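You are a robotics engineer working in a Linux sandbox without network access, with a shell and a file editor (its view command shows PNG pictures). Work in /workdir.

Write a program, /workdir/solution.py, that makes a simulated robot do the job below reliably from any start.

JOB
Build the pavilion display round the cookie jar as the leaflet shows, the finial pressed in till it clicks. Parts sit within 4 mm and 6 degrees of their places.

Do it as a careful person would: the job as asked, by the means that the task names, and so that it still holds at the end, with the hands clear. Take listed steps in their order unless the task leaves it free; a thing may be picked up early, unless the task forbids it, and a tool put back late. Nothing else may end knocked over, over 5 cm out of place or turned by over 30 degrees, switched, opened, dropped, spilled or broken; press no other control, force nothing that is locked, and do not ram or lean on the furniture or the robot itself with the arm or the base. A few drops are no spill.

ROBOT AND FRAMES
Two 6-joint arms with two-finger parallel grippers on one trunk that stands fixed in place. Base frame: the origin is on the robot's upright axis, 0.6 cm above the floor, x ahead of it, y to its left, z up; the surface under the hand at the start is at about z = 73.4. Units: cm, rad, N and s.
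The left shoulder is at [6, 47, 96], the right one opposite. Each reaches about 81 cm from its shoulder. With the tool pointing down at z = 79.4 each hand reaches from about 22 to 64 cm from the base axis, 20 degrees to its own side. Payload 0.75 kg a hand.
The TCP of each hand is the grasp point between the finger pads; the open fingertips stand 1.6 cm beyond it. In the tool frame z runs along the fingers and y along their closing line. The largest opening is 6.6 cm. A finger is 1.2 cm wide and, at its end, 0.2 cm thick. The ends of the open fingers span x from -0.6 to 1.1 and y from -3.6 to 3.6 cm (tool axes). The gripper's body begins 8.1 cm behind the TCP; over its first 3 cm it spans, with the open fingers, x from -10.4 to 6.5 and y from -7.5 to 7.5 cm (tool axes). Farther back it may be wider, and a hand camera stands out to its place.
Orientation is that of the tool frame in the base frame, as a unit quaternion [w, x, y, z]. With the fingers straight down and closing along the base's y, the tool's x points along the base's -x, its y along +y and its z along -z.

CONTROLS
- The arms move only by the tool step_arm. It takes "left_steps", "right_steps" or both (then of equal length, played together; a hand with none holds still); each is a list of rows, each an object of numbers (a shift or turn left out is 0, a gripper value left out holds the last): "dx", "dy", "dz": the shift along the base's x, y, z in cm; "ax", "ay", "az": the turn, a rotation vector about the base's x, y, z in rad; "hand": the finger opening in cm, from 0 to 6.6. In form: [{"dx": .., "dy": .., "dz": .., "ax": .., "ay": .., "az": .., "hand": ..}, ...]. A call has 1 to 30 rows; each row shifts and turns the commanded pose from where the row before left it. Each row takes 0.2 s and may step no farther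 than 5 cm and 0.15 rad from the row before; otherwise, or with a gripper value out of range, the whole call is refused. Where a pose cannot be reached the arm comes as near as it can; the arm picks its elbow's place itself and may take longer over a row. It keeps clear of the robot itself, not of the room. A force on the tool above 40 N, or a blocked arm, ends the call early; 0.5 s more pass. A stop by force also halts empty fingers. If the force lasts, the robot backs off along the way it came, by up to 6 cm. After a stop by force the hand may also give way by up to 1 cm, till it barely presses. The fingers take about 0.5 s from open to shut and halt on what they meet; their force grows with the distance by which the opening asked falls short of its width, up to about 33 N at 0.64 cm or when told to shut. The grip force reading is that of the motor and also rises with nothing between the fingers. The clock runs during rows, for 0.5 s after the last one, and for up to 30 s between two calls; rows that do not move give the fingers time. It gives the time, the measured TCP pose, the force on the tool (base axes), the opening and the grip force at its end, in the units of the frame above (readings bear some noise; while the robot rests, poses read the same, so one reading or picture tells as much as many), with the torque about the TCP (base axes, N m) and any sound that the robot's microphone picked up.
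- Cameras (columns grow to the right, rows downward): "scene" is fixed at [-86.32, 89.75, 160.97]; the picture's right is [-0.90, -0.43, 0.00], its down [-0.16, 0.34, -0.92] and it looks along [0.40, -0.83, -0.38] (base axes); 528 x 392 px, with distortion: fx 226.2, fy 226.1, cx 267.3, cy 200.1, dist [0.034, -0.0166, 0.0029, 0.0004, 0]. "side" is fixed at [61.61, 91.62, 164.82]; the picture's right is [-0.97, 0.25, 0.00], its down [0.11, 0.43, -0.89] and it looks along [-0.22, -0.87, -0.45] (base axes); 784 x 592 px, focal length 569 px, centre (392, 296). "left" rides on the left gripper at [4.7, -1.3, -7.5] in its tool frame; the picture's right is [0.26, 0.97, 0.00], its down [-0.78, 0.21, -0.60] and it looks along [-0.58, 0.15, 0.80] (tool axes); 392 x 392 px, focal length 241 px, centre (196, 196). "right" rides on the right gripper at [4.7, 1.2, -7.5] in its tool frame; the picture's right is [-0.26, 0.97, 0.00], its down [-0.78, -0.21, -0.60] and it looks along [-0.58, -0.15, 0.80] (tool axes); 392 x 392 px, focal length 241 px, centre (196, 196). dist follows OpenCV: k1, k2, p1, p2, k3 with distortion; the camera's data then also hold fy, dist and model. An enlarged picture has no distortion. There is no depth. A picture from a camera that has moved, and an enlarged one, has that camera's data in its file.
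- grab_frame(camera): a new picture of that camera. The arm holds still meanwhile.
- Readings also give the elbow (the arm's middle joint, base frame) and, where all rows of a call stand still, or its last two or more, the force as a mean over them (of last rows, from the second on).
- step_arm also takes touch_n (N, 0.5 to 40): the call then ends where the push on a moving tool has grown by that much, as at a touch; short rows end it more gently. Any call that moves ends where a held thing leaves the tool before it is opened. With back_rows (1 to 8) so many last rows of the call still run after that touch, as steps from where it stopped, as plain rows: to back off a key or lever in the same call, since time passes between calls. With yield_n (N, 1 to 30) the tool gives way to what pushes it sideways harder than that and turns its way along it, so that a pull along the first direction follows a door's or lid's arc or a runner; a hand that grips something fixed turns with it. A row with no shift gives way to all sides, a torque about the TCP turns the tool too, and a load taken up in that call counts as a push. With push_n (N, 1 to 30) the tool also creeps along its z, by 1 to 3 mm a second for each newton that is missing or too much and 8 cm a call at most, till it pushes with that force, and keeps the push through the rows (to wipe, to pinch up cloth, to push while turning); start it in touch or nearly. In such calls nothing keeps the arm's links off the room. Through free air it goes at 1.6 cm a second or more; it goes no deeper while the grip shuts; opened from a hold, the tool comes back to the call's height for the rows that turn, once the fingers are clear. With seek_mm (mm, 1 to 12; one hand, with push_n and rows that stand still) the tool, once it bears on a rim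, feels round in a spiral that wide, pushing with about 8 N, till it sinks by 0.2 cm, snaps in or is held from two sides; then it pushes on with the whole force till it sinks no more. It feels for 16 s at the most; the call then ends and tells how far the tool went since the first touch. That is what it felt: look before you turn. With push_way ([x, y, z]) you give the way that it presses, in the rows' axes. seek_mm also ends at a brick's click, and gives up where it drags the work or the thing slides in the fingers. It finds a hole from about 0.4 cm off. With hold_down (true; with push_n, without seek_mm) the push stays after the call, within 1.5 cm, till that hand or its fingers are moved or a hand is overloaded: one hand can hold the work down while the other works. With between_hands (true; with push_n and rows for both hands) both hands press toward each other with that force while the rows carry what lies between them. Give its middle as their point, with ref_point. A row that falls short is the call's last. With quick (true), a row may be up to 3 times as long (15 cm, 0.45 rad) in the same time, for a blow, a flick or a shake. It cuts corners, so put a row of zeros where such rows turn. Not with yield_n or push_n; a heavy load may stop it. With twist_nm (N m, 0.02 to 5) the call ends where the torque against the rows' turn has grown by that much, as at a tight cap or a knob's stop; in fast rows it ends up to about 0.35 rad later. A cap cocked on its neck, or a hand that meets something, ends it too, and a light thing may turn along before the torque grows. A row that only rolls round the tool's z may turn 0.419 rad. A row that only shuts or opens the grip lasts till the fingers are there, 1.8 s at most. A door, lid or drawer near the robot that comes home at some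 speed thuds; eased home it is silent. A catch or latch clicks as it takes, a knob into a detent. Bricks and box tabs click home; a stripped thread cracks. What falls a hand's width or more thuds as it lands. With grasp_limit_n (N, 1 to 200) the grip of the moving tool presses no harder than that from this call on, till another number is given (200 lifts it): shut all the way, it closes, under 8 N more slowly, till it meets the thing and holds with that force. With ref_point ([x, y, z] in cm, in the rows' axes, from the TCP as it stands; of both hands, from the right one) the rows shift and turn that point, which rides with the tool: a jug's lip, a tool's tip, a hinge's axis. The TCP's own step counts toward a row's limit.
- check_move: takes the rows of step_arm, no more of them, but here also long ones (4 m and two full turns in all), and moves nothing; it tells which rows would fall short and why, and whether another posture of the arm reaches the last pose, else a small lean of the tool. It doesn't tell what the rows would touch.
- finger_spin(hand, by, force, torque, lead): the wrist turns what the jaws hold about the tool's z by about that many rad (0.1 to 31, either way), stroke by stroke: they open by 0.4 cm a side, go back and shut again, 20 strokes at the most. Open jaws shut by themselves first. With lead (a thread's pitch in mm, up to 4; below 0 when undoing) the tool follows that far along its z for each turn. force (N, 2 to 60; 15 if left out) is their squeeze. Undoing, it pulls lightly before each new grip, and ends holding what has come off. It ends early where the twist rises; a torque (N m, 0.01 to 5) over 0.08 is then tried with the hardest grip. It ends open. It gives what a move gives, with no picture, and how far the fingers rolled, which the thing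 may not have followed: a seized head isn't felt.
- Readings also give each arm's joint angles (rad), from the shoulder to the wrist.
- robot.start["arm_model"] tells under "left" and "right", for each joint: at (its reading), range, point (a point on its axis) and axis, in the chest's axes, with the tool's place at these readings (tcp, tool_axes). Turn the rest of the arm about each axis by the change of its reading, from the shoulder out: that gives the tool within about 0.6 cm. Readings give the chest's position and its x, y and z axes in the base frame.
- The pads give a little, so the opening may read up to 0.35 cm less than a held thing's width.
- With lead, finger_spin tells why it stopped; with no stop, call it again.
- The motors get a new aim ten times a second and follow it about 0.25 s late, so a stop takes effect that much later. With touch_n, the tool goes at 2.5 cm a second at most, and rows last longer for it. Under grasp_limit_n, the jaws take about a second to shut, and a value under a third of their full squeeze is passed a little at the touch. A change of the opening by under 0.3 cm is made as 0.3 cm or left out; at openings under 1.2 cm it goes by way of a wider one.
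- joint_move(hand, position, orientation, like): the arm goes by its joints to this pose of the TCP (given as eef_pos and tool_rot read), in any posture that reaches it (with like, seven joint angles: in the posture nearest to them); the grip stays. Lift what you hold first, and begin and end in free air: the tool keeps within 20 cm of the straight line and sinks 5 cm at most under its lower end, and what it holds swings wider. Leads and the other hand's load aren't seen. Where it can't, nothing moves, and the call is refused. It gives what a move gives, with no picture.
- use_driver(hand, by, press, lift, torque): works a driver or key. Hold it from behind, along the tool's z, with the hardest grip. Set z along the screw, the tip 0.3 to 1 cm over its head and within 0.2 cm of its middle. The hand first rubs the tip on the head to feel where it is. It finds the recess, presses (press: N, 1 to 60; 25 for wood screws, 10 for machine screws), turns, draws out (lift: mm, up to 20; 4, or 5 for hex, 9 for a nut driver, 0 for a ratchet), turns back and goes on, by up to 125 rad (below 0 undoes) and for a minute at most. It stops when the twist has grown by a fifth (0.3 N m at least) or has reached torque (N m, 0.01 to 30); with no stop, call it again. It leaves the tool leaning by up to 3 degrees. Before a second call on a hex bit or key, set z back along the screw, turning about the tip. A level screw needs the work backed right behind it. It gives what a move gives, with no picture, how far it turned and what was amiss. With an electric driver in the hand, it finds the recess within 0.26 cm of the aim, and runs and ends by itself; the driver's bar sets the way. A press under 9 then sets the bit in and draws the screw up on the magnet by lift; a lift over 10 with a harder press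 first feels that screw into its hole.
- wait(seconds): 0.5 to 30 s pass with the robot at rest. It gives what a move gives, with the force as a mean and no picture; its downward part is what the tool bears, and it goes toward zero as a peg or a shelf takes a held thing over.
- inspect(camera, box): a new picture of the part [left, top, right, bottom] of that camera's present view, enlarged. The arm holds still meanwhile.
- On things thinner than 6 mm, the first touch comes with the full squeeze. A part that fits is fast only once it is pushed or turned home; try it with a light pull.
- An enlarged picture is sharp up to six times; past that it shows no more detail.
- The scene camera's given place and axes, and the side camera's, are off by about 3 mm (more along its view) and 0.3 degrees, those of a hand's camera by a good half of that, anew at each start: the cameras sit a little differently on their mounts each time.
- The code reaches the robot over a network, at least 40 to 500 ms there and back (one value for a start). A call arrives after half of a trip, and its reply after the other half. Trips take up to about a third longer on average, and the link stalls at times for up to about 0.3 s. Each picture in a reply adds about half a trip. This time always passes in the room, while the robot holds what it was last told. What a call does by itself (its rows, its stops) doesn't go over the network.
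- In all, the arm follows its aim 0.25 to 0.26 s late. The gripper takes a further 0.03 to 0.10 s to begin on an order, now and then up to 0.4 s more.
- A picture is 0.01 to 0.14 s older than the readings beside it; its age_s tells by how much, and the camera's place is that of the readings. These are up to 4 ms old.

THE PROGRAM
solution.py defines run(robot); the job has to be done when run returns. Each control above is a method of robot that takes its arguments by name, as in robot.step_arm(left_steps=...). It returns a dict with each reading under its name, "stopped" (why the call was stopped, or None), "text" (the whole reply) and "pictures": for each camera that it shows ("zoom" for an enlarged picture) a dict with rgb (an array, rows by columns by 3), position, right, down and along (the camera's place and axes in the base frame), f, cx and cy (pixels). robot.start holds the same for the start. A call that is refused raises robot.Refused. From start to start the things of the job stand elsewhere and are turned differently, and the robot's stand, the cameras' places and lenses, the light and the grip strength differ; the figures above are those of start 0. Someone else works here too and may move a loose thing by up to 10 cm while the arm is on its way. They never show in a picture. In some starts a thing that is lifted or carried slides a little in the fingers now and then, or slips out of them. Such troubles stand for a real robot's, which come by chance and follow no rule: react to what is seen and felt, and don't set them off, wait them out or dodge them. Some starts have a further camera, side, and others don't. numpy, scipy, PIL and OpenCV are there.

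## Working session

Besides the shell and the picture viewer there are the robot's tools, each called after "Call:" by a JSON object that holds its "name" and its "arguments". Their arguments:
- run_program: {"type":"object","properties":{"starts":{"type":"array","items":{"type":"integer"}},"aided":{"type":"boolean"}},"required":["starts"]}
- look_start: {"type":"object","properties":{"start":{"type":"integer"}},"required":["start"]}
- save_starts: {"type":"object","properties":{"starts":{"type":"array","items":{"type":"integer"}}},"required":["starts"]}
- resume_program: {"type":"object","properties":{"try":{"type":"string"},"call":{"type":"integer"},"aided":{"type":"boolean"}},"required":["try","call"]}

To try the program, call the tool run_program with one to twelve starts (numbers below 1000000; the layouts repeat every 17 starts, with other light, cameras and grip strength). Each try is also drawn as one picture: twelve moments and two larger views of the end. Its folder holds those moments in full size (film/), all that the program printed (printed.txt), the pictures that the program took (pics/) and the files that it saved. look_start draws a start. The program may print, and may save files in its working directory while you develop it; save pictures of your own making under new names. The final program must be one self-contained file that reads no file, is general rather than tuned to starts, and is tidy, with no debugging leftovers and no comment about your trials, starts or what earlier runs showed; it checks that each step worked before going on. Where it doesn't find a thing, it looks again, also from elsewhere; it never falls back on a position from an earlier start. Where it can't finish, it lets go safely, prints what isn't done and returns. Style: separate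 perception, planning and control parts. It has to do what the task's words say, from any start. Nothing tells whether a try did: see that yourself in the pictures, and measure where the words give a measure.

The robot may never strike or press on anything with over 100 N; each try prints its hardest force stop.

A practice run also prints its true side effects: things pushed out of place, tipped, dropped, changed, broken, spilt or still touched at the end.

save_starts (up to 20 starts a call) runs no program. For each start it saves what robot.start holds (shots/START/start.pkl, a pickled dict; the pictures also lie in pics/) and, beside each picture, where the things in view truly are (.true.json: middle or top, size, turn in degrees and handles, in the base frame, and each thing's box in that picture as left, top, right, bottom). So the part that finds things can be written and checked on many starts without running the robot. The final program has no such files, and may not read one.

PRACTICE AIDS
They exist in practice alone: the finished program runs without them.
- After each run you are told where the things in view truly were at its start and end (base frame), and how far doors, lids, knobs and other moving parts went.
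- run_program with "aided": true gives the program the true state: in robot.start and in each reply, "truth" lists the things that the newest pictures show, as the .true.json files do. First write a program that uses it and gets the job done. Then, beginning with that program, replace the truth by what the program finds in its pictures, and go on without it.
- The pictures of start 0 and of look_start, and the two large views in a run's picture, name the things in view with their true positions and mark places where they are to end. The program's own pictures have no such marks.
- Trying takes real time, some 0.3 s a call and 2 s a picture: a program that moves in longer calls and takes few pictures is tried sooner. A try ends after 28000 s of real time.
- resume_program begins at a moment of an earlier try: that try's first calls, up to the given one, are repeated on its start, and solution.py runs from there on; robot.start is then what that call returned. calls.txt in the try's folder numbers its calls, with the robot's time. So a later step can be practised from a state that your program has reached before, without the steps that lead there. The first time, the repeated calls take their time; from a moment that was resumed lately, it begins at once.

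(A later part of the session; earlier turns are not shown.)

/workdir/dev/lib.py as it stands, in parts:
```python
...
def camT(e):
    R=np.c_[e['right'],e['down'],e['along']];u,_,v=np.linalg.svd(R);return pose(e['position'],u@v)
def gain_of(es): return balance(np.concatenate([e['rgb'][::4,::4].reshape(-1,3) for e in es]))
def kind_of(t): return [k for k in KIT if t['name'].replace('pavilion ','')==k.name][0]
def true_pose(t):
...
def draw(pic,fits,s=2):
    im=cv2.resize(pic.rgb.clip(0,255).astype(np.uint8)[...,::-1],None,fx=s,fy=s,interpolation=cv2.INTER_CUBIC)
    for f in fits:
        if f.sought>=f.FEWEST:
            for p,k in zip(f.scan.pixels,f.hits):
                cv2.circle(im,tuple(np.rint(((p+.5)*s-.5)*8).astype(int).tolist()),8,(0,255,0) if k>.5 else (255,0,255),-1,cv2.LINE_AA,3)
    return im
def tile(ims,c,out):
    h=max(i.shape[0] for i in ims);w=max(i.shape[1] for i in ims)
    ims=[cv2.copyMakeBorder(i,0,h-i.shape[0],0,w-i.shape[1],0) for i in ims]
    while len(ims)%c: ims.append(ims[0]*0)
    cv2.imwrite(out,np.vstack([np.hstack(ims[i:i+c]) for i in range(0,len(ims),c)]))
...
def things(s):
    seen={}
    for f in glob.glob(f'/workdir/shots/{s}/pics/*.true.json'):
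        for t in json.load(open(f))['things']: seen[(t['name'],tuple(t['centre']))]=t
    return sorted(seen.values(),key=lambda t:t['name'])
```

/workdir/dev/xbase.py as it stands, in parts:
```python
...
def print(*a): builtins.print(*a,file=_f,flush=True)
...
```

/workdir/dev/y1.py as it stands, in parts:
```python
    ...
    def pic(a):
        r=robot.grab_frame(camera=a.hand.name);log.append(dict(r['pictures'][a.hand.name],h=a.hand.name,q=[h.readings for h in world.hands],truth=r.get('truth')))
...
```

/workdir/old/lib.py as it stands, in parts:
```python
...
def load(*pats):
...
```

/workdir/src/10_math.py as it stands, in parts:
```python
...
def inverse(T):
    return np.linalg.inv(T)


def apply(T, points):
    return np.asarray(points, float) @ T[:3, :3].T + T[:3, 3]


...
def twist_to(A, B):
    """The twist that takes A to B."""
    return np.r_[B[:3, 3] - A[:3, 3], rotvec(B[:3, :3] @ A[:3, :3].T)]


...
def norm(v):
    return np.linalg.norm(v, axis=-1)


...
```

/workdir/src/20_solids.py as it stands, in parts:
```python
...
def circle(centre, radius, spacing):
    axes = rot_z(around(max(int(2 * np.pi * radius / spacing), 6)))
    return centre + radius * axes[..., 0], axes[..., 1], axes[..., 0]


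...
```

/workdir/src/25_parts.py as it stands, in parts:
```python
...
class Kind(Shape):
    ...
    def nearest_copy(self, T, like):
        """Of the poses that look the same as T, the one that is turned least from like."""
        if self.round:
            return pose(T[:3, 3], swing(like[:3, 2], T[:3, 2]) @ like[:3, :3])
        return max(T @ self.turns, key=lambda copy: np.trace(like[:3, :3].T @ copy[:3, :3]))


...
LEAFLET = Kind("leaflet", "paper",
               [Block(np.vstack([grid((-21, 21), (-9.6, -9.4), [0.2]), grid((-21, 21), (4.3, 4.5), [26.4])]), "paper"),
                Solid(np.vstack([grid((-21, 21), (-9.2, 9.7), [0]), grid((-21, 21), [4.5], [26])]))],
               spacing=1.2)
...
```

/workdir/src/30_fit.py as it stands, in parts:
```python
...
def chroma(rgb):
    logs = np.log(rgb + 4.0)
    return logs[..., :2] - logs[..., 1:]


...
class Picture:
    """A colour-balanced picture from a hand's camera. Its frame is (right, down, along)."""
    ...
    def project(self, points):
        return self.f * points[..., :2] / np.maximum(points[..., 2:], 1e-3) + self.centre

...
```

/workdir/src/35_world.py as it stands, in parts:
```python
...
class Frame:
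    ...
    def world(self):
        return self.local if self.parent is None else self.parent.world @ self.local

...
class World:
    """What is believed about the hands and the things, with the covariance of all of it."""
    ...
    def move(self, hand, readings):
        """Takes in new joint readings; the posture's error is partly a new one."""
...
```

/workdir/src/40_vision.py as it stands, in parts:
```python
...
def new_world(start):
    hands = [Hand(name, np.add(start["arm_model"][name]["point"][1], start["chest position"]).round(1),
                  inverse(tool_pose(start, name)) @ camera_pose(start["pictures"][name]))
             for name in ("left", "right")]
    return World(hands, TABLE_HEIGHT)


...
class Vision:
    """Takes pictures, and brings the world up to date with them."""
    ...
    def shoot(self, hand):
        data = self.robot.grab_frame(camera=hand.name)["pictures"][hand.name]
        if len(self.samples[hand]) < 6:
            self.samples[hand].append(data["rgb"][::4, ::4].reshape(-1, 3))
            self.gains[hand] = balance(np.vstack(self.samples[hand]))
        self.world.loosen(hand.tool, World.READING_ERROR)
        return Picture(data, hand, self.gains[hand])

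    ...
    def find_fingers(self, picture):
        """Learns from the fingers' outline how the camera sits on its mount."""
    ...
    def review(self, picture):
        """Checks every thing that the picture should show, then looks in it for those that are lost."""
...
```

Call:
{"name": "run_program", "arguments": {"starts": [0,2,5,7,11,14], "aided": true}}

```text
start 0: the program ran to its end; ended at 102 s after 66 calls; force stops 0; side effects: none; picture: runs/010_start0/film.png
truly, at the start (base frame, cm): pavilion plinth middle [52.3, -35.3, 74.7], turned 176.0 degrees; post middle [30.6, 12.1, 81.9], turned -89.0 degrees; post middle [30.7, 7.6, 81.9], turned -89.0 degrees; post middle [30.8, 3.1, 81.9], turned -89.0 degrees; post middle [30.8, -1.4, 81.9], turned -89.0 degrees; cookie jar middle [35.8, -34.7, 76.2], turned -91.0 degrees; long beam middle [48.8, -13.9, 74.1], turned -125.0 degrees; long beam middle [54.8, 4.7, 74.1], turned 68.0 degrees; short beam middle [28.7, -22.1, 74.1], turned -103.0 degrees; short beam middle [66.9, -15.3, 74.1], turned 127.0 degrees; wide roof middle [49.2, -63.9, 76.0], turned 111.0 degrees; steep roof middle [28.1, -51.2, 77.9], turned -152.0 degrees; finial middle [52.7, 8.0, 74.1], turned -125.0 degrees; post holder middle [30.8, 3.1, 74.5], turned -89.0 degrees; pavilion leaflet middle [76.5, -57.1, 86.6], turned -91.0 degrees
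truly, at the end (base frame, cm): pavilion plinth middle [52.3, -35.3, 74.7], turned 176.0 degrees; post middle [30.6, 12.1, 81.9], turned -89.0 degrees; post middle [30.7, 7.6, 81.9], turned -89.0 degrees; post middle [30.8, 3.1, 81.9], turned -89.0 degrees; post middle [30.8, -1.4, 81.9], turned -89.0 degrees; cookie jar middle [35.8, -34.7, 76.2], turned -91.0 degrees; long beam middle [48.8, -13.9, 74.1], turned -125.0 degrees; long beam middle [54.8, 4.7, 74.1], turned 68.0 degrees; short beam middle [28.7, -22.1, 74.1], turned -103.0 degrees; short beam middle [66.9, -15.3, 74.1], turned 127.0 degrees; wide roof middle [49.2, -63.9, 76.0], turned 111.0 degrees; steep roof middle [28.1, -51.2, 77.9], turned -152.0 degrees; finial middle [52.7, 8.0, 74.1], turned -125.0 degrees; post holder middle [30.8, 3.1, 74.5], turned -89.0 degrees

start 2: the program crashed; ended at 1 s after 1 calls; force stops 0; side effects: none; picture: runs/010_start2/film.png
truly, at the start (base frame, cm): pavilion plinth middle [65.4, -13.4, 75.9], turned 103.0 degrees; post middle [31.8, 22.7, 83.0], turned -85.0 degrees; post middle [32.2, 18.2, 83.0], turned -85.0 degrees; post middle [32.6, 13.7, 83.0], turned -85.0 degrees; post middle [33.0, 9.3, 83.0], turned -85.0 degrees; cookie jar middle [46.2, -35.4, 77.3], turned -149.0 degrees; long beam middle [49.3, -4.8, 75.3], turned 107.0 degrees; long beam middle [45.0, 16.4, 75.3], turned 141.0 degrees; short beam middle [67.9, 11.8, 75.3], turned -153.0 degrees; short beam middle [34.8, -12.8, 75.3], turned 45.0 degrees; wide roof middle [47.1, -53.4, 77.2], turned -171.0 degrees; steep roof middle [47.5, -20.6, 79.0], turned 82.0 degrees; finial middle [34.5, -28.2, 75.3], turned 166.0 degrees; post holder middle [32.6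, 13.7, 75.7], turned -85.0 degrees
truly, at the end (base frame, cm): pavilion plinth middle [65.4, -13.4, 75.9], turned 103.0 degrees; post middle [31.8, 22.7, 83.0], turned -85.0 degrees; post middle [32.2, 18.2, 83.0], turned -85.0 degrees; post middle [32.6, 13.7, 83.0], turned -85.0 degrees; post middle [33.0, 9.3, 83.0], turned -85.0 degrees; cookie jar middle [46.2, -35.4, 77.3], turned -149.0 degrees; long beam middle [49.3, -4.8, 75.3], turned 107.0 degrees; long beam middle [45.0, 16.4, 75.3], turned 141.0 degrees; short beam middle [67.9, 11.8, 75.3], turned -153.0 degrees; short beam middle [34.8, -12.8, 75.3], turned 45.0 degrees; wide roof middle [47.1, -53.4, 77.2], turned -171.0 degrees; steep roof middle [47.5, -20.6, 79.0], turned 82.0 degrees; finial middle [34.5, -28.2, 75.3], turned 166.0 degrees; post holder middle [32.6, 13.7, 75.7], turned -85.0 degrees
  r = _umath_linalg.det(a, signature=signature)
Traceback (most recent call last):
  File "solution.py", line 1184, in run
    a.anchor();T=a.hand.tool.world;go(a,backward(a.hand.shoulder,shifted(T,(109-T[2,3])*UP)));go(a,park)
                                   ~~^^^^^^^^^^^^^^^^^^^^^^^^^^^^^^^^^^^^^^^^^^^^^^^^^^^^^^^^
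  File "solution.py", line 1179, in go
    def go(a,q): a.follow(np.linspace(a.hand.joints,q,30))
                 ~~~~~~~~^^^^^^^^^^^^^^^^^^^^^^^^^^^^^^^^^
  File "solution.py", line 1134, in follow
    steps = np.array([twist_to(A, B) for A, B in zip(poses, poses[1:])])
                      ~~~~~~~~^^^^^^
  File "solution.py", line 84, in twist_to
    return np.r_[B[:3, 3] - A[:3, 3], rotvec(B[:3, :3] @ A[:3, :3].T)]
                                      ~~~~~~^^^^^^^^^^^^^^^^^^^^^^^^^
  File "solution.py", line 46, in rotvec
    return Rotation.from_matrix(R).as_rotvec()
           ~~~~~~~~~~~~~~~~~~~~^^^
  File "scipy/spatial/transform/_rotation.pyx", line 1159, in scipy.spatial.transform._rotation.Rotation.from_matrix
numpy.linalg.LinAlgError: SVD did not converge

start 5: the program ran to its end; ended at 103 s after 66 calls; force stops 0; side effects: none; picture: runs/010_start5/film.png
truly, at the start (base frame, cm): pavilion plinth middle [45.4, -19.9, 76.2], turned 77.0 degrees; post middle [40.2, 23.6, 83.4], turned -100.0 degrees; post middle [39.4, 19.1, 83.4], turned -100.0 degrees; post middle [38.6, 14.7, 83.4], turned -100.0 degrees; post middle [37.8, 10.3, 83.4], turned -100.0 degrees; cookie jar middle [59.6, -27.5, 77.7], turned -161.0 degrees; long beam middle [51.4, 14.9, 75.6], turned 92.0 degrees; long beam middle [70.5, -12.8, 75.6], turned 60.0 degrees; short beam middle [58.9, 4.3, 75.6], turned 98.0 degrees; short beam middle [66.1, 20.0, 75.6], turned 73.0 degrees; wide roof middle [46.3, -45.5, 77.5], turned 83.0 degrees; steep roof middle [28.6, -48.0, 79.4], turned 179.0 degrees; finial middle [30.1, -15.9, 75.6], turned 137.0 degrees; post holder middle [38.6, 14.7, 76.0], turned -100.0 degrees
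truly, at the end (base frame, cm): pavilion plinth middle [45.4, -19.9, 76.2], turned 77.0 degrees; post middle [40.2, 23.6, 83.4], turned -100.0 degrees; post middle [39.4, 19.1, 83.4], turned -100.0 degrees; post middle [38.6, 14.7, 83.4], turned -100.0 degrees; post middle [37.8, 10.3, 83.4], turned -100.0 degrees; cookie jar middle [59.6, -27.5, 77.7], turned -161.0 degrees; long beam middle [51.4, 14.9, 75.6], turned 92.0 degrees; long beam middle [70.5, -12.8, 75.6], turned 60.0 degrees; short beam middle [58.9, 4.3, 75.6], turned 98.0 degrees; short beam middle [66.1, 20.0, 75.6], turned 73.0 degrees; wide roof middle [46.3, -45.5, 77.5], turned 83.0 degrees; steep roof middle [28.6, -48.0, 79.4], turned 179.0 degrees; post holder middle [38.6, 14.7, 76.0], turned -100.0 degrees

start 7: the program ran to its end; ended at 98 s after 66 calls; force stops 0; side effects: none; picture: runs/010_start7/film.png
truly, at the start (base frame, cm): pavilion plinth middle [46.1, -2.7, 75.8], turned -178.0 degrees; post middle [27.3, 29.2, 82.9], turned -68.0 degrees; post middle [29.0, 25.0, 82.9], turned -68.0 degrees; post middle [30.6, 20.8, 82.9], turned -68.0 degrees; post middle [32.3, 16.6, 82.9], turned -68.0 degrees; cookie jar middle [37.9, -45.5, 77.2], turned 88.0 degrees; long beam middle [38.9, 26.2, 75.2], turned 93.0 degrees; long beam middle [45.6, 22.5, 75.2], turned -81.0 degrees; short beam middle [62.7, 9.9, 75.2], turned 65.0 degrees; short beam middle [65.1, 25.9, 75.2], turned 38.0 degrees; wide roof middle [55.0, -46.9, 77.1], turned 105.0 degrees; steep roof middle [44.3, -26.1, 78.9], turned 162.0 degrees; finial middle [41.4, 32.8, 75.2], turned -55.0 degrees; post holder middle [30.6, 20.8, 75.6], turned -68.0 degrees
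truly, at the end (base frame, cm): pavilion plinth middle [46.1, -2.7, 75.8], turned -178.0 degrees; post middle [27.3, 29.2, 82.9], turned -68.0 degrees; post middle [29.0, 25.0, 82.9], turned -68.0 degrees; post middle [30.6, 20.8, 82.9], turned -68.0 degrees; post middle [32.3, 16.6, 82.9], turned -68.0 degrees; cookie jar middle [37.9, -45.5, 77.2], turned 88.0 degrees; long beam middle [38.9, 26.2, 75.2], turned 93.0 degrees; long beam middle [45.6, 22.5, 75.2], turned -81.0 degrees; short beam middle [62.7, 9.9, 75.2], turned 65.0 degrees; short beam middle [65.1, 25.9, 75.2], turned 38.0 degrees; wide roof middle [55.0, -46.9, 77.1], turned 105.0 degrees; steep roof middle [44.3, -26.1, 78.9], turned 162.0 degrees; finial middle [41.4, 32.8, 75.2], turned -55.0 degrees; pavilion leaflet middle [79.3, -27.8, 87.7], turned -90.0 degrees; post holder middle [30.6, 20.8, 75.6], turned -68.0 degrees

start 11: the program crashed; ended at 1 s after 1 calls; force stops 0; side effects: none; picture: runs/010_start11/film.png
truly, at the start (base frame, cm): pavilion plinth middle [40.9, -27.7, 75.0], turned 179.0 degrees; post middle [31.7, 5.0, 82.2], turned -92.0 degrees; post middle [31.5, 0.5, 82.2], turned -92.0 degrees; post middle [31.4, -4.0, 82.2], turned -92.0 degrees; post middle [31.2, -8.5, 82.2], turned -92.0 degrees; cookie jar middle [30.2, -43.4, 76.5], turned -53.0 degrees; long beam middle [68.0, -31.4, 74.4], turned 22.0 degrees; long beam middle [45.5, 8.3, 74.4], turned -92.0 degrees; short beam middle [26.9, -25.5, 74.4], turned 83.0 degrees; short beam middle [60.1, -13.2, 74.4], turned 141.0 degrees; wide roof middle [49.1, -64.8, 76.3], turned 96.0 degrees; steep roof middle [26.4, -67.9, 78.2], turned -135.0 degrees; finial middle [54.6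, 12.9, 74.4], turned -159.0 degrees; post holder middle [31.4, -4.0, 74.8], turned -92.0 degrees
truly, at the end (base frame, cm): pavilion plinth middle [40.9, -27.7, 75.0], turned 179.0 degrees; post middle [31.7, 5.0, 82.2], turned -92.0 degrees; post middle [31.5, 0.5, 82.2], turned -92.0 degrees; post middle [31.4, -4.0, 82.2], turned -92.0 degrees; post middle [31.2, -8.5, 82.2], turned -92.0 degrees; cookie jar middle [30.2, -43.4, 76.5], turned -53.0 degrees; long beam middle [68.0, -31.4, 74.4], turned 22.0 degrees; long beam middle [45.5, 8.3, 74.4], turned -92.0 degrees; short beam middle [26.9, -25.5, 74.4], turned 83.0 degrees; short beam middle [60.1, -13.2, 74.4], turned 141.0 degrees; wide roof middle [49.1, -64.8, 76.3], turned 96.0 degrees; steep roof middle [26.4, -67.9, 78.2], turned -135.0 degrees; finial middle [54.6, 12.9, 74.4], turned -159.0 degrees; post holder middle [31.4, -4.0, 74.8], turned -92.0 degrees
  r = _umath_linalg.det(a, signature=signature)
Traceback (most recent call last):
  File "solution.py", line 1184, in run
    a.anchor();T=a.hand.tool.world;go(a,backward(a.hand.shoulder,shifted(T,(109-T[2,3])*UP)));go(a,park)
                                   ~~^^^^^^^^^^^^^^^^^^^^^^^^^^^^^^^^^^^^^^^^^^^^^^^^^^^^^^^^
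  File "solution.py", line 1179, in go
    def go(a,q): a.follow(np.linspace(a.hand.joints,q,30))
                 ~~~~~~~~^^^^^^^^^^^^^^^^^^^^^^^^^^^^^^^^^
  File "solution.py", line 1134, in follow
    steps = np.array([twist_to(A, B) for A, B in zip(poses, poses[1:])])
                      ~~~~~~~~^^^^^^
  File "solution.py", line 84, in twist_to
    return np.r_[B[:3, 3] - A[:3, 3], rotvec(B[:3, :3] @ A[:3, :3].T)]
                                      ~~~~~~^^^^^^^^^^^^^^^^^^^^^^^^^
  File "solution.py", line 46, in rotvec
    return Rotation.from_matrix(R).as_rotvec()
           ~~~~~~~~~~~~~~~~~~~~^^^
  File "scipy/spatial/transform/_rotation.pyx", line 1159, in scipy.spatial.transform._rotation.Rotation.from_matrix
numpy.linalg.LinAlgError: SVD did not converge

start 14: the program ran to its end; ended at 96 s after 66 calls; force stops 0; side effects: none; picture: runs/010_start14/film.png
truly, at the start (base frame, cm): pavilion plinth middle [54.1, -0.3, 76.1], turned -102.0 degrees; post middle [28.6, 29.5, 83.2], turned -76.0 degrees; post middle [29.7, 25.1, 83.2], turned -76.0 degrees; post middle [30.8, 20.7, 83.2], turned -76.0 degrees; post middle [31.9, 16.4, 83.2], turned -76.0 degrees; cookie jar middle [55.9, -19.1, 77.5], turned 123.0 degrees; long beam middle [37.0, -0.5, 75.5], turned 103.0 degrees; long beam middle [47.8, 33.4, 75.5], turned 114.0 degrees; short beam middle [46.0, 20.6, 75.5], turned 102.0 degrees; short beam middle [71.3, 21.7, 75.5], turned -120.0 degrees; wide roof middle [67.4, -33.5, 77.4], turned -78.0 degrees; steep roof middle [45.1, -32.4, 79.2], turned -19.0 degrees; finial middle [35.1, -15.9, 75.5], turned -26.0 degrees; post holder middle [30.8, 20.7, 75.9], turned -76.0 degrees
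truly, at the end (base frame, cm): pavilion plinth middle [54.1, -0.3, 76.1], turned -102.0 degrees; post middle [28.6, 29.5, 83.2], turned -76.0 degrees; post middle [29.7, 25.1, 83.2], turned -76.0 degrees; post middle [30.8, 20.7, 83.2], turned -76.0 degrees; post middle [31.9, 16.4, 83.2], turned -76.0 degrees; cookie jar middle [55.9, -19.1, 77.5], turned 123.0 degrees; long beam middle [37.0, -0.5, 75.5], turned 103.0 degrees; long beam middle [47.8, 33.4, 75.5], turned 114.0 degrees; short beam middle [46.0, 20.6, 75.5], turned 102.0 degrees; short beam middle [71.3, 21.7, 75.5], turned -120.0 degrees; wide roof middle [67.4, -33.5, 77.4], turned -78.0 degrees; steep roof middle [45.1, -32.4, 79.2], turned -19.0 degrees; finial middle [35.1, -15.9, 75.5], turned -26.0 degrees; post holder middle [30.8, 20.7, 75.9], turned -76.0 degrees
```

```bash
cd /workdir && wc -l src/*; cat runs/010_start0/out.txt; head -20 runs/010_start5/out.txt
```

```text
  121 src/10_math.py
  197 src/20_solids.py
  129 src/25_parts.py
   54 src/27_kinematics.py
  192 src/30_fit.py
  181 src/35_world.py
  195 src/40_vision.py
  104 src/60_control.py
 1173 total
nan 42 -5
nan 44 10
== 50 0.7
3.3 0 [-0.08 -0.09 -0.1 ] [-0.42  0.3  -0.12] [-0.   -0.25  0.21 -0.21 -0.76  0.29] [0.7 1.2 4.9]
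2.7 0 [-0.09  0.09 -0.01] [ 0.12 -0.08  0.41] [-0.06 -0.16  0.01 -0.39 -0.38  0.64] [0.8 2.  4.1]
2.1 0.4 [-0.08  0.08 -0.15] [ 0.33  0.1  -0.14] [-0.19 -0.22 -0.74 -0.27 -0.    0.08] [-4.5 -3.8  0.6]
1.6 0.4 [ 0.1  -0.25 -0.09] [-0.19 -0.22 -0.35] [-0.05 -0.18 -0.16  0.62 -0.02 -0.7 ] [1.5 1.  4.6]
1.2 0.2 [-0.08 -0.07 -0.22] [ 0.02  0.51 -0.22] [ 0.17 -0.28  0.05  0.04 -0.23  0.32] [0.4 1.  3.8]
0.9 0.2 [-0.07 -0.02 -0.06] [ 0.22  0.24 -0.37] [ 0.12 -0.25  0.05 -0.2  -0.3  -0.15] [1.  1.8 4. ]
0.7 0 [-0.03 -0.08 -0.17] [ 0.01  0.11 -0.08] [ 0.18 -0.29 -0.11 -0.09 -0.08 -0.1 ] [2.1 1.7 4.8]
0.7 0 [-0.1  -0.1  -0.23] [-0.28  0.26  0.19] [ 0.24 -0.32 -0.76 -0.18  0.16  0.35] [-4.2 -7.2 -0.9]
0.7 0 [-0.1  -0.03 -0.16] [-0.15  0.13  0.06] [ 0.18 -0.36 -0.97 -0.13  0.2   0.31] [-5.6 -6.7  0.1]
0.7 0 [-0.02  0.06 -0.01] [ 0.05 -0.01  0.02] [ 0.12 -0.4  -0.95 -0.08  0.24  0.2 ] [-7.2 -6.8 -1.1]
0.4 0 [-0.06 -0.07  0.02] [-0.04 -0.1  -0.11] [ 0.06 -0.19 -0.06  0.28 -0.14 -0.24] [1.3 2.  5.5]
0.1 0 [ 0.02 -0.05  0.03] [-0.16 -0.14 -0.16] [ 0.   -0.16 -0.06  0.39 -0.33 -0.36] [2.  0.2 4.4]
-0.2 0 [-0.07  0.   -0.25] [-0.05  0.31 -0.18] [-0.06 -0.39  0.08  0.36 -0.35 -0.16] [0.7 1.7 3.9]
-0.5 0 [-0.05 -0.01 -0.04] [-0.01  0.14  0.21] [ 0.   -0.34  0.05 -0.6  -0.25  0.7 ] [0.1 0.9 4.6]
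-0.1 0 [-0.08 -0.18 -0.46] [-0.45  0.53 -0.25] [ 0.06 -2.01 -0.72  0.04 -0.09 -0.2 ] [ 1.5  0.4 -3.1]
0.3 0 [-0.07 -0.05 -0.36] [-0.27  0.37  0.17] [ 0.11 -2.28 -0.9  -0.22  0.23  0.24] [ 0.1 -0.1 -5.8]
0.7 0 [-0.02 -0.04 -0.  ] [-0.04  0.03  0.11] [ 0.17 -2.2  -0.99 -0.06  0.27  0.18] [ 0.9 -0.8 -5.4]
1.1 0 [0.04 0.01 0.02] [ 0.22 -0.09 -0.03] [ 0.22 -2.18 -1.06  0.19  0.53 -0.28] [-0.1 -0.4 -7. ]
== 60 0.5
3.3 0 [-0.09 -0.05 -0.26] [-0.23  0.32 -0.01] [-0.15 -1.79 -0.07  0.1  -0.2  -0.09] [8.  6.6 1.8]
2.7 0 [-0.01 -0.13 -0.02] [-0.16  0.16 -0.  ] [-0.05 -1.74  0.09  0.07 -0.42  0.02] [7.9 7.4 2.9]
2.1 0.4 [-0.05  0.01 -0.21] [ 0.14 -0.1   0.04] [-0.12 -0.23 -1.16  0.08  0.29 -0.12] [-8.4 -5.9 -1.9]
1.6 0.4 [-0.02  0.04 -0.11] [-0.04  0.12  0.04] [-0.15 -0.37 -1.11  0.02 -0.15 -0.09] [-10.8  -9.2  -1. ]
1.2 0.2 [-0.01 -0.09 -0.49] [-0.34  0.39  0.03] [ 0.17 -2.05 -0.04 -0.17 -0.12  0.24] [10.2  8.2  2.6]
0.9 0.2 [-0.07 -0.04 -0.36] [-0.35  0.3  -0.02] [ 0.12 -2.29  0.02 -0.05 -0.2   0.15] [10.6  8.2  2.1]
0.7 0 [-0.06 -0.07 -0.53] [-0.52  0.38  0.08] [ 0.1  -2.68 -0.01  0.08 -0.28  0.2 ] [13.5 10.3  1. ]
0.7 0 [-0.03 -0.01 -0.25] [-0.1   0.06  0.07] [ 0.08 -2.79 -0.77  0.14 -0.01  0.25] [ 1.8  1.5 -5.1]
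0.7 0 [-0.11  0.03 -0.03] [0.19 0.15 0.02] [ 0.07 -2.66 -1.04 -0.14  0.27  0.3 ] [-1.3 -0.7 -6.3]
0.7 0 [-0.01 -0.04 -0.  ] [-0.19 -0.02  0.08] [ 0.05 -0.34 -1.03 -0.01  0.14  0.35] [-10.6 -10.5  -2.3]
0.4 0 [-0.08 -0.12 -0.3 ] [-0.14  0.23 -0.43] [ 0.03 -0.33 -0.37  0.35  0.11 -0.21] [3.1 1.6 4. ]
0.1 0 [-0.03  0.06 -0.1 ] [ 0.19  0.07 -0.04] [ 0.02 -0.36 -0.65  0.18  0.13 -0.24] [-6.3 -5.9 -0.4]
-0.2 0 [-0.01 -0.12 -0.18] [-0.43 -0.07  0.08] [-0.   -0.37 -0.09  0.26 -0.08 -0.25] [2.9 2.  4.3]
-0.5 0 [-0.02 -0.08 -0.27] [-0.41  0.09  0.07] [-0.02 -0.53  0.04  0.52 -0.17 -0.25] [2.4 1.1 4.1]
-0.1 0 [-0.21 -0.11 -0.71] [-0.49  0.78 -0.03] [-0.03 -2.05 -0.98  0.4   0.04 -0.27] [-5.  -2.9 -5.2]
0.3 0 [-0.01  0.03 -0.48] [-0.62  0.14  0.17] [-0.16 -2.57 -0.85  0.28  0.01 -0.31] [ 3.7  2.9 -2.9]
0.7 0 [ 0.02 -0.06 -0.31] [-0.11  0.2   0.07] [-0.07 -2.79 -1.01  0.13  0.27 -0.08] [-0.7  0.1 -5.7]
1.1 0 [ 0.01 -0.07  0.09] [-0.11  0.2   0.04] [ 0.2  -2.82 -0.71 -0.26 -0.22  0.32] [-1.3 -0.5 -6.1]
nan 42 -5
nan 44 10
== 60 0.5
3.3 0 [ 0.06 -0.01 -0.39] [-0.24  0.22  0.06] [ 0.12 -2.1   0.36 -0.16 -0.53  0.25] [9.8 8.5 1.8]
2.7 0 [ 0.03  0.04 -0.08] [-0.03  0.26  0.08] [ 0.18 -2.37  0.75 -0.43 -0.83  0.5 ] [10.6  8.7  2.6]
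2.1 0.4 [ 0.03 -0.03 -0.28] [ 0.17 -0.13 -0.11] [-0.06 -0.3   0.05 -0.33 -0.    0.23] [1.2 3.  4.3]
1.6 0.4 [ 0.07 -0.14 -0.2 ] [-0.4  -0.1  -0.04] [-0.02 -0.39 -0.14  0.07  0.09 -0.19] [2.  1.9 2.7]
1.2 0.2 [ 0.01 -0.06 -0.08] [-0.29  0.44 -0.06] [ 0.18 -2.01  0.69 -0.09 -0.85  0.33] [9.  6.9 2.9]
0.9 0.2 [-0.02  0.01 -0.16] [-0.03  0.31 -0.15] [ 0.2  -2.22  0.84 -0.28 -1.05  0.25] [7.8 7.2 2.4]
0.7 0 [-0.01  0.08 -0.66] [-0.13  0.16  0.06] [ 0.14 -2.69  0.45 -0.2  -0.41  0.1 ] [11.9  9.9  2.2]
0.7 0 [-0.21  0.1  -0.42] [-0.39  0.46  0.33] [-0.03 -3.   -0.61 -0.03 -0.04  0.13] [ 1.   0.9 -5. ]
0.7 0 [-0.1   0.14  0.01] [-0.16  0.16  0.14] [-0.27 -3.18 -0.2  -0.16 -0.57  0.2 ] [-0.1 -0.7 -6. ]
0.7 0 [0.12 0.03 0.3 ] [ 0.19 -0.21 -0.03] [-0.21 -3.14  0.56 -0.19 -0.73  0.27] [11.9 11.7  0.3]
0.4 0 [ 0.06 -0.17 -0.24] [ 0.11  0.1  -0.37] [-0.04 -0.31  0.04 -0.19 -0.29 -0.05] [0.3 0.7 3.7]
0.1 0 [ 0.05 -0.06 -0.19] [-0.05  0.04 -0.18] [ 0.16 -0.44 -0.64 -0.08 -0.11 -0.32] [-8.6 -8.  -1. ]
-0.2 0 [-0.03  0.05 -0.03] [-0.04 -0.06  0.17] [ 0.1  -0.45  0.1  -0.05 -0.02 -0.22] [2.2 2.1 4. ]
-0.5 0 [-0.12  0.06 -0.24] [-0.07  0.24  0.23] [ 0.05 -0.46 -0.05 -0.27  0.01  0.34] [-1.6 -1.7  1.6]
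-0.1 0 [-0.03 -0.03 -0.19] [-0.36  0.26 -0.2 ] [-0.01 -1.98 -0.27 -0.09 -0.31  0.11] [-3.4 -4.1 -3.7]
0.3 0 [-0.12 -0.01 -0.39] [-0.45  0.64 -0.07] [-0.06 -2.42 -0.26 -0.01 -0.46 -0.11] [ 3.8  3.5 -1.5]
0.7 0 [-0.1   0.01 -0.63] [-0.46  0.46  0.18] [-0.12 -2.89 -0.72 -0.05  0.19  0.01] [ 3.4  2.4 -4.7]
```

```bash
cd /workdir/dev && cat > t7.py <<'E'
from lib import *
def errs(world,truth):
    o=[]
    for p in world.parts:
        if not p.known: o.append(p.kind.name+' LOST');continue
        c=[true_pose(t) for t in truth if kind_of(t) is p.kind]
        if not c: o.append(p.kind.name+' ?');continue
        T=min(c,key=lambda T:norm(T[:3,3]-p.world[:3,3]));T=p.kind.nearest_copy(T,p.world);e=twist_to(T,p.world)
        o.append(f"{p.kind.name[:6]} {e[0]:.2f},{e[1]:.2f},{e[2]:.2f}/{np.degrees(norm(e[3:])):.0f}")
    return '; '.join(o)
if __name__=='__main__':
  ims=[];F=[]
  _l=World.learn
  def learn(s,f,c,fit): F.append(fit);L.append(f"{getattr(getattr(f,'kind',0),'name','fing')[:5]}{fit.support*100:.0f}");_l(s,f,c,fit)
  World.learn=learn
  for f in sorted(glob.glob(f'../runs/{sys.argv[1]}/log.pkl')):
    D=pickle.load(open(f,'rb'));world=new_world(D['start']);print(f)
    class R:
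        def grab_frame(s,camera): return {'pictures':{camera:e}}
    v=Vision(R(),world);done=set()
    for e in D['log']:
        t=time.time();F.clear();L=[]
        for h,q in zip(world.hands,e['q']): world.move(h,q)
        h=world.hands[e['h']=='right'];pic=v.shoot(h)
        if h not in done and v.find_fingers(pic): done.add(h)
        v.review(pic);ims.append(draw(pic,F,1.5))
        print(' ',e['h'][0],f'{time.time()-t:.1f}s',' '.join(L),'| lost',[p.kind.name[:5] for p in world.parts if p.parent is None])
    print(errs(world,D['start']['truth']+sum([e['truth'] for e in D['log']],[])));print(world.level,[np.degrees(h.offsets).round(1) for h in world.hands])
  tile(ims[:9],3,'../pics/m.png')
E
python t7.py '010_start*'
```

```text
../runs/010_start0/log.pkl
  r 1.8s fing100 plint100 cooki95 short100 short92 | lost ['leafl', 'wide ', 'steep', 'post ', 'long ', 'long ', 'finia']
  r 0.7s plint100 cooki100 wide 97 steep100 | lost ['leafl', 'post ', 'long ', 'long ', 'finia']
  r 0.4s plint99 wide 95 steep96 cooki100 | lost ['leafl', 'post ', 'long ', 'long ', 'finia']
  r 0.7s plint100 short73 short96 long 100 long 100 finia89 | lost ['leafl', 'post ']
  r 0.4s long 81 long 79 post 99 | lost ['leafl']
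  l 0.3s fing99 plint80 post 100 post90 post92 post90 post75 long 77 long 78 short82 | lost ['leafl']
  l 0.2s post 65 post92 post84 post90 long 70 finia60 | lost ['leafl']
  l 0.1s long 100 finia61 | lost ['leafl']
  l 0.2s plint72 wide 100 long 87 long 94 short78 finia69 | lost ['leafl']
plinth 0.24,0.09,-0.14/0; leaflet LOST; wide r 0.23,0.18,-0.12/0; steep  0.27,0.11,-0.15/0; post h 0.06,0.23,-0.13/0; cookie 0.27,0.07,-0.16/0; post 0.11,0.34,-0.14/0; post 0.07,0.30,-0.15/0; post 0.05,0.26,-0.15/0; post 0.15,0.23,-0.15/0; long b 0.23,0.14,-0.14/90; long b 0.22,0.30,-0.14/90; short  0.26,0.08,-0.14/90; short  0.35,0.22,-0.14/0; finial 1.42,2.19,-0.13/174
73.16296687977147 [array([-0.5, -0.2,  0.1,  2.1,  0.1,  2. ]), array([-0. , -0.1,  0.5, -0. , -1. ,  1.3])]
../runs/010_start14/log.pkl
  r 1.3s fing100 wide 91 steep95 cooki100 long 97 finia84 | lost ['plint', 'leafl', 'post ', 'long ', 'short', 'short']
  r 0.4s wide 98 steep100 | lost ['plint', 'leafl', 'post ', 'long ', 'short', 'short']
  r 0.4s wide 96 steep96 | lost ['plint', 'leafl', 'post ', 'long ', 'short', 'short']
  r 1.2s wide 100 steep97 finia77 plint98 cooki100 long 83 short100 short98 | lost ['leafl', 'post ']
  r 0.3s plint84 long 97 long 78 short82 | lost ['leafl', 'post ']
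  l 0.5s fing100 plint86 wide 93 steep83 cooki97 long 100 short75 finia86 | lost ['leafl', 'post ']
  l 0.3s plint95 long 100 long 80 short74 short78 post 82 | lost ['leafl']
  l 0.1s plint98 post 86 post100 post92 post97 post98 long 100 short99 | lost ['leafl']
  l 0.4s plint99 wide 92 steep91 post 85 cooki100 post100 post96 long 100 short100 short64 | lost ['leafl']
plinth 0.36,0.63,0.17/0; leaflet LOST; wide r 0.44,0.83,0.21/0; steep  0.57,0.71,0.19/0; post h 0.11,0.51,0.19/1; cookie 0.44,0.65,0.17/0; post 0.04,0.40,0.20/0; post 0.07,0.47,0.21/0; post 0.11,0.51,0.21/0; post 0.16,0.45,0.20/0; long b 0.32,0.50,0.18/1; long b 0.07,0.63,0.19/90; short  0.16,0.60,0.18/90; short  0.16,0.82,0.18/90; finial 0.49,0.55,0.18/0
74.87938416750768 [array([ 1.4, -0.2, -0. , -1.9,  0.8,  3.8]), array([-1.1, -0.4,  0.1,  4.8, -2.3,  0.9])]
../runs/010_start5/log.pkl
  r 1.5s fing100 plint100 cooki95 long 80 finia81 | lost ['leafl', 'wide ', 'steep', 'post ', 'long ', 'short', 'short']
  r 0.7s steep99 | lost ['leafl', 'wide ', 'post ', 'long ', 'short', 'short']
  r 0.5s steep98 cooki97 wide 99 | lost ['leafl', 'post ', 'long ', 'short', 'short']
  r 0.9s plint89 wide 98 cooki98 long 100 long 100 short100 short98 | lost ['leafl', 'post ']
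  r 0.3s plint97 long 78 short74 | lost ['leafl', 'post ']
  l 0.5s fing99 plint100 wide 93 cooki94 long 75 long 77 short71 short100 finia83 | lost ['leafl', 'post ']
  l 0.3s long 71 short76 short73 post 86 | lost ['leafl']
  l 0.2s post 89 post90 post96 post94 post94 long 98 short95 short84 | lost ['leafl']
  l 0.3s plint100 wide 85 post 67 cooki100 post97 post92 long 78 long 100 short100 short83 | lost ['leafl']
plinth 0.15,0.15,0.11/0; leaflet LOST; wide r 0.29,0.24,0.16/0; steep  0.41,0.17,0.11/0; post h -0.01,0.26,0.14/0; cookie 0.18,0.18,0.08/0; post -0.11,0.24,0.14/0; post -0.06,0.30,0.12/0; post -0.02,0.26,0.12/0; post 0.03,0.22,0.11/0; long b 0.15,0.30,0.13/90; long b -0.03,0.31,0.12/90; short  0.04,0.26,0.13/90; short  0.05,0.36,0.13/90; finial 0.11,0.18,0.13/2
74.92550384629877 [array([ 0. , -0.4,  0.3,  0.6,  0.3,  1.1]), array([ 0.6, -0.4,  0.4, -0.8, -1.2, -2.4])]
../runs/010_start7/log.pkl
  r 1.1s fing100 steep97 cooki100 | lost ['plint', 'leafl', 'wide ', 'post ', 'long ', 'long ', 'short', 'short', 'finia']
  r 0.5s wide 96 | lost ['plint', 'leafl', 'post ', 'long ', 'long ', 'short', 'short', 'finia']
  r 0.4s wide 98 cooki97 | lost ['plint', 'leafl', 'post ', 'long ', 'long ', 'short', 'short', 'finia']
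  r 1.5s wide 96 steep99 plint100 long 100 long 98 short81 short100 finia81 | lost ['leafl', 'post ']
  r 0.2s plint100 long 77 long 100 finia89 | lost ['leafl', 'post ']
  l 0.5s fing100 plint98 wide 91 steep89 long 75 long 73 | lost ['leafl', 'post ']
  l 0.4s plint81 long 78 long 83 short85 short73 finia87 | lost ['leafl', 'post ']
  l 0.3s plint65 long 98 long 97 short97 short85 | lost ['leafl', 'post ']
  l 0.5s plint91 wide 87 steep82 long 94 long 96 short98 short80 finia68 | lost ['leafl', 'post ']
plinth -0.23,-0.44,-0.34/0; leaflet LOST; wide r -0.62,-0.35,-0.31/0; steep  -0.37,-0.35,-0.34/0; post holder LOST; cookie -0.45,-0.25,-0.33/0; post LOST; post LOST; post LOST; post LOST; long b 0.06,-0.31,-0.33/90; long b 0.09,-0.29,-0.33/90; short  0.14,-0.56,-0.33/0; short  -0.06,-0.58,-0.35/90; finial 0.31,1.41,-0.35/92
74.06231813333744 [array([-1.1,  0.4, -0.3,  1.4, -0.9,  3.6]), array([ 1. , -0. ,  0.9, -3.7,  0.4,  1.4])]
```

View /workdir/pics/m.png

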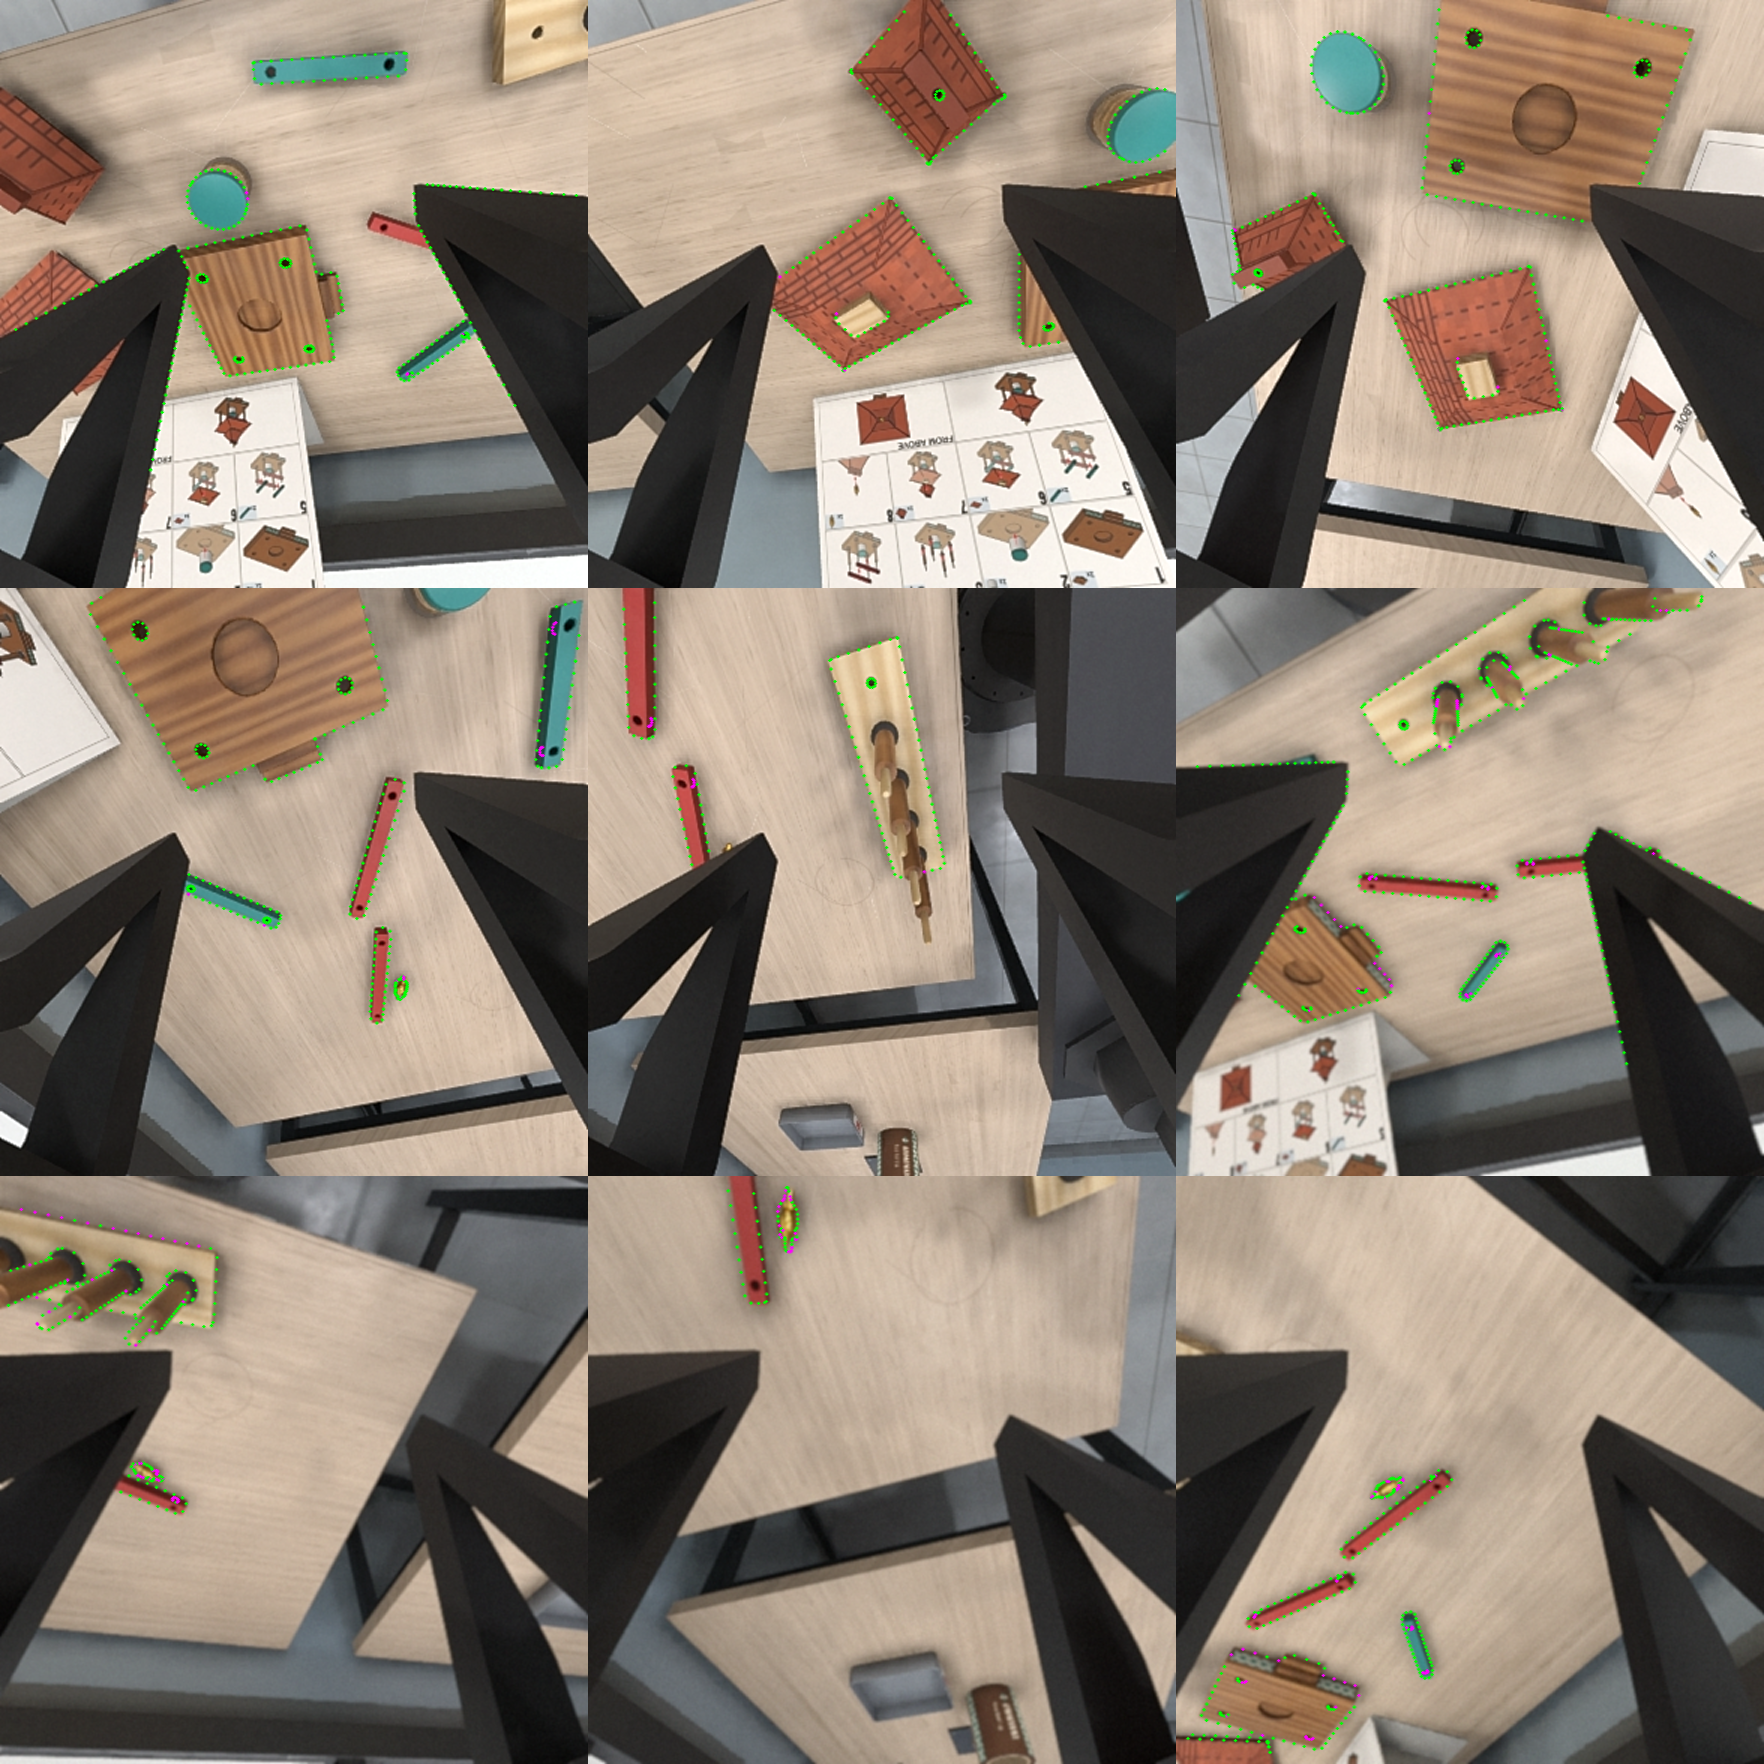

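```bash
cd /workdir/dev && cat > t8.py <<'E'
from lib import *
ims=[]
for s in(0,13):
    d=pickle.load(open(f'../shots/{s}/start.pkl','rb'));p=d['pictures']['side'];pic=Picture(p,None,1)
    T=true_pose([t for t in things(s) if 'leaf' in t['name']][0]);im=cv2.resize(p['rgb'][...,::-1],None,fx=3,fy=3,interpolation=cv2.INTER_CUBIC)
    px=(pic.project(apply(inverse(camT(p))@T,LEAFLET.corners))+.5)*3
    for u in px: cv2.circle(im,tuple(u.astype(int).tolist()),2,(0,0,255),-1)
    c=px.mean(0).astype(int);ims.append(im[max(c[1]-280,0):c[1]+280,max(c[0]-200,0):c[0]+200])
tile(ims,2,'../pics/m.png')
for s in range(17):
    d=pickle.load(open(f'../shots/{s}/start.pkl','rb'));p=d['pictures']['right'];g=gain_of([p]);r=cv2.blur((p['rgb']*g).astype(np.float32),(3,3))[250:,130:260].reshape(-1,3)
    r=r[r.min(1)>175]
    if len(r)>1500: print(s,len(r),g,np.percentile(r,[20,80],axis=0).round().ravel(),np.median(chroma(r),0))
E
python t8.py
```

```text
0 13928 [1.026 1.029 1.06 ] [235. 229. 222. 252. 246. 239.] [0.026 0.029]
1 7013 [1.064 1.084 1.135] [226. 220. 214. 245. 239. 233.] [0.027 0.027]
2 7028 [0.99  1.023 1.067] [223. 219. 212. 241. 238. 231.] [0.017 0.032]
3 6905 [1.143 1.139 1.127] [223. 203. 182. 254. 248. 242.] [0.024 0.031]
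4 13256 [1.351 1.395 1.524] [231. 224. 219. 252. 245. 239.] [0.03  0.025]
5 4584 [1.176 1.192 1.29 ] [226. 203. 183. 259. 251. 245.] [0.033 0.031]
6 5885 [0.962 0.978 1.013] [222. 216. 209. 242. 238. 232.] [0.022 0.027]
8 13744 [1.005 1.006 1.081] [232. 226. 222. 256. 250. 247.] [0.025 0.014]
9 7478 [0.893 0.878 0.884] [217. 212. 210. 227. 224. 225.] [ 0.017 -0.001]
10 8920 [1.163 1.154 1.203] [220. 216. 212. 235. 236. 231.] [0.014 0.018]
11 7134 [1.058 1.111 1.176] [227. 226. 218. 242. 237. 250.] [0.017 0.029]
12 8007 [1.282 1.295 1.356] [222. 217. 214. 239. 234. 230.] [0.02  0.018]
13 14102 [1.274 1.286 1.356] [237. 233. 228. 263. 258. 253.] [0.023 0.021]
14 7973 [1.087 1.098 1.119] [219. 213. 207. 235. 231. 225.] [0.021 0.027]
15 12108 [1.036 1.053 1.151] [223. 217. 213. 240. 236. 234.] [0.018 0.011]
16 10158 [0.962 0.968 0.97 ] [215. 211. 205. 230. 227. 222.] [0.015 0.023]
```

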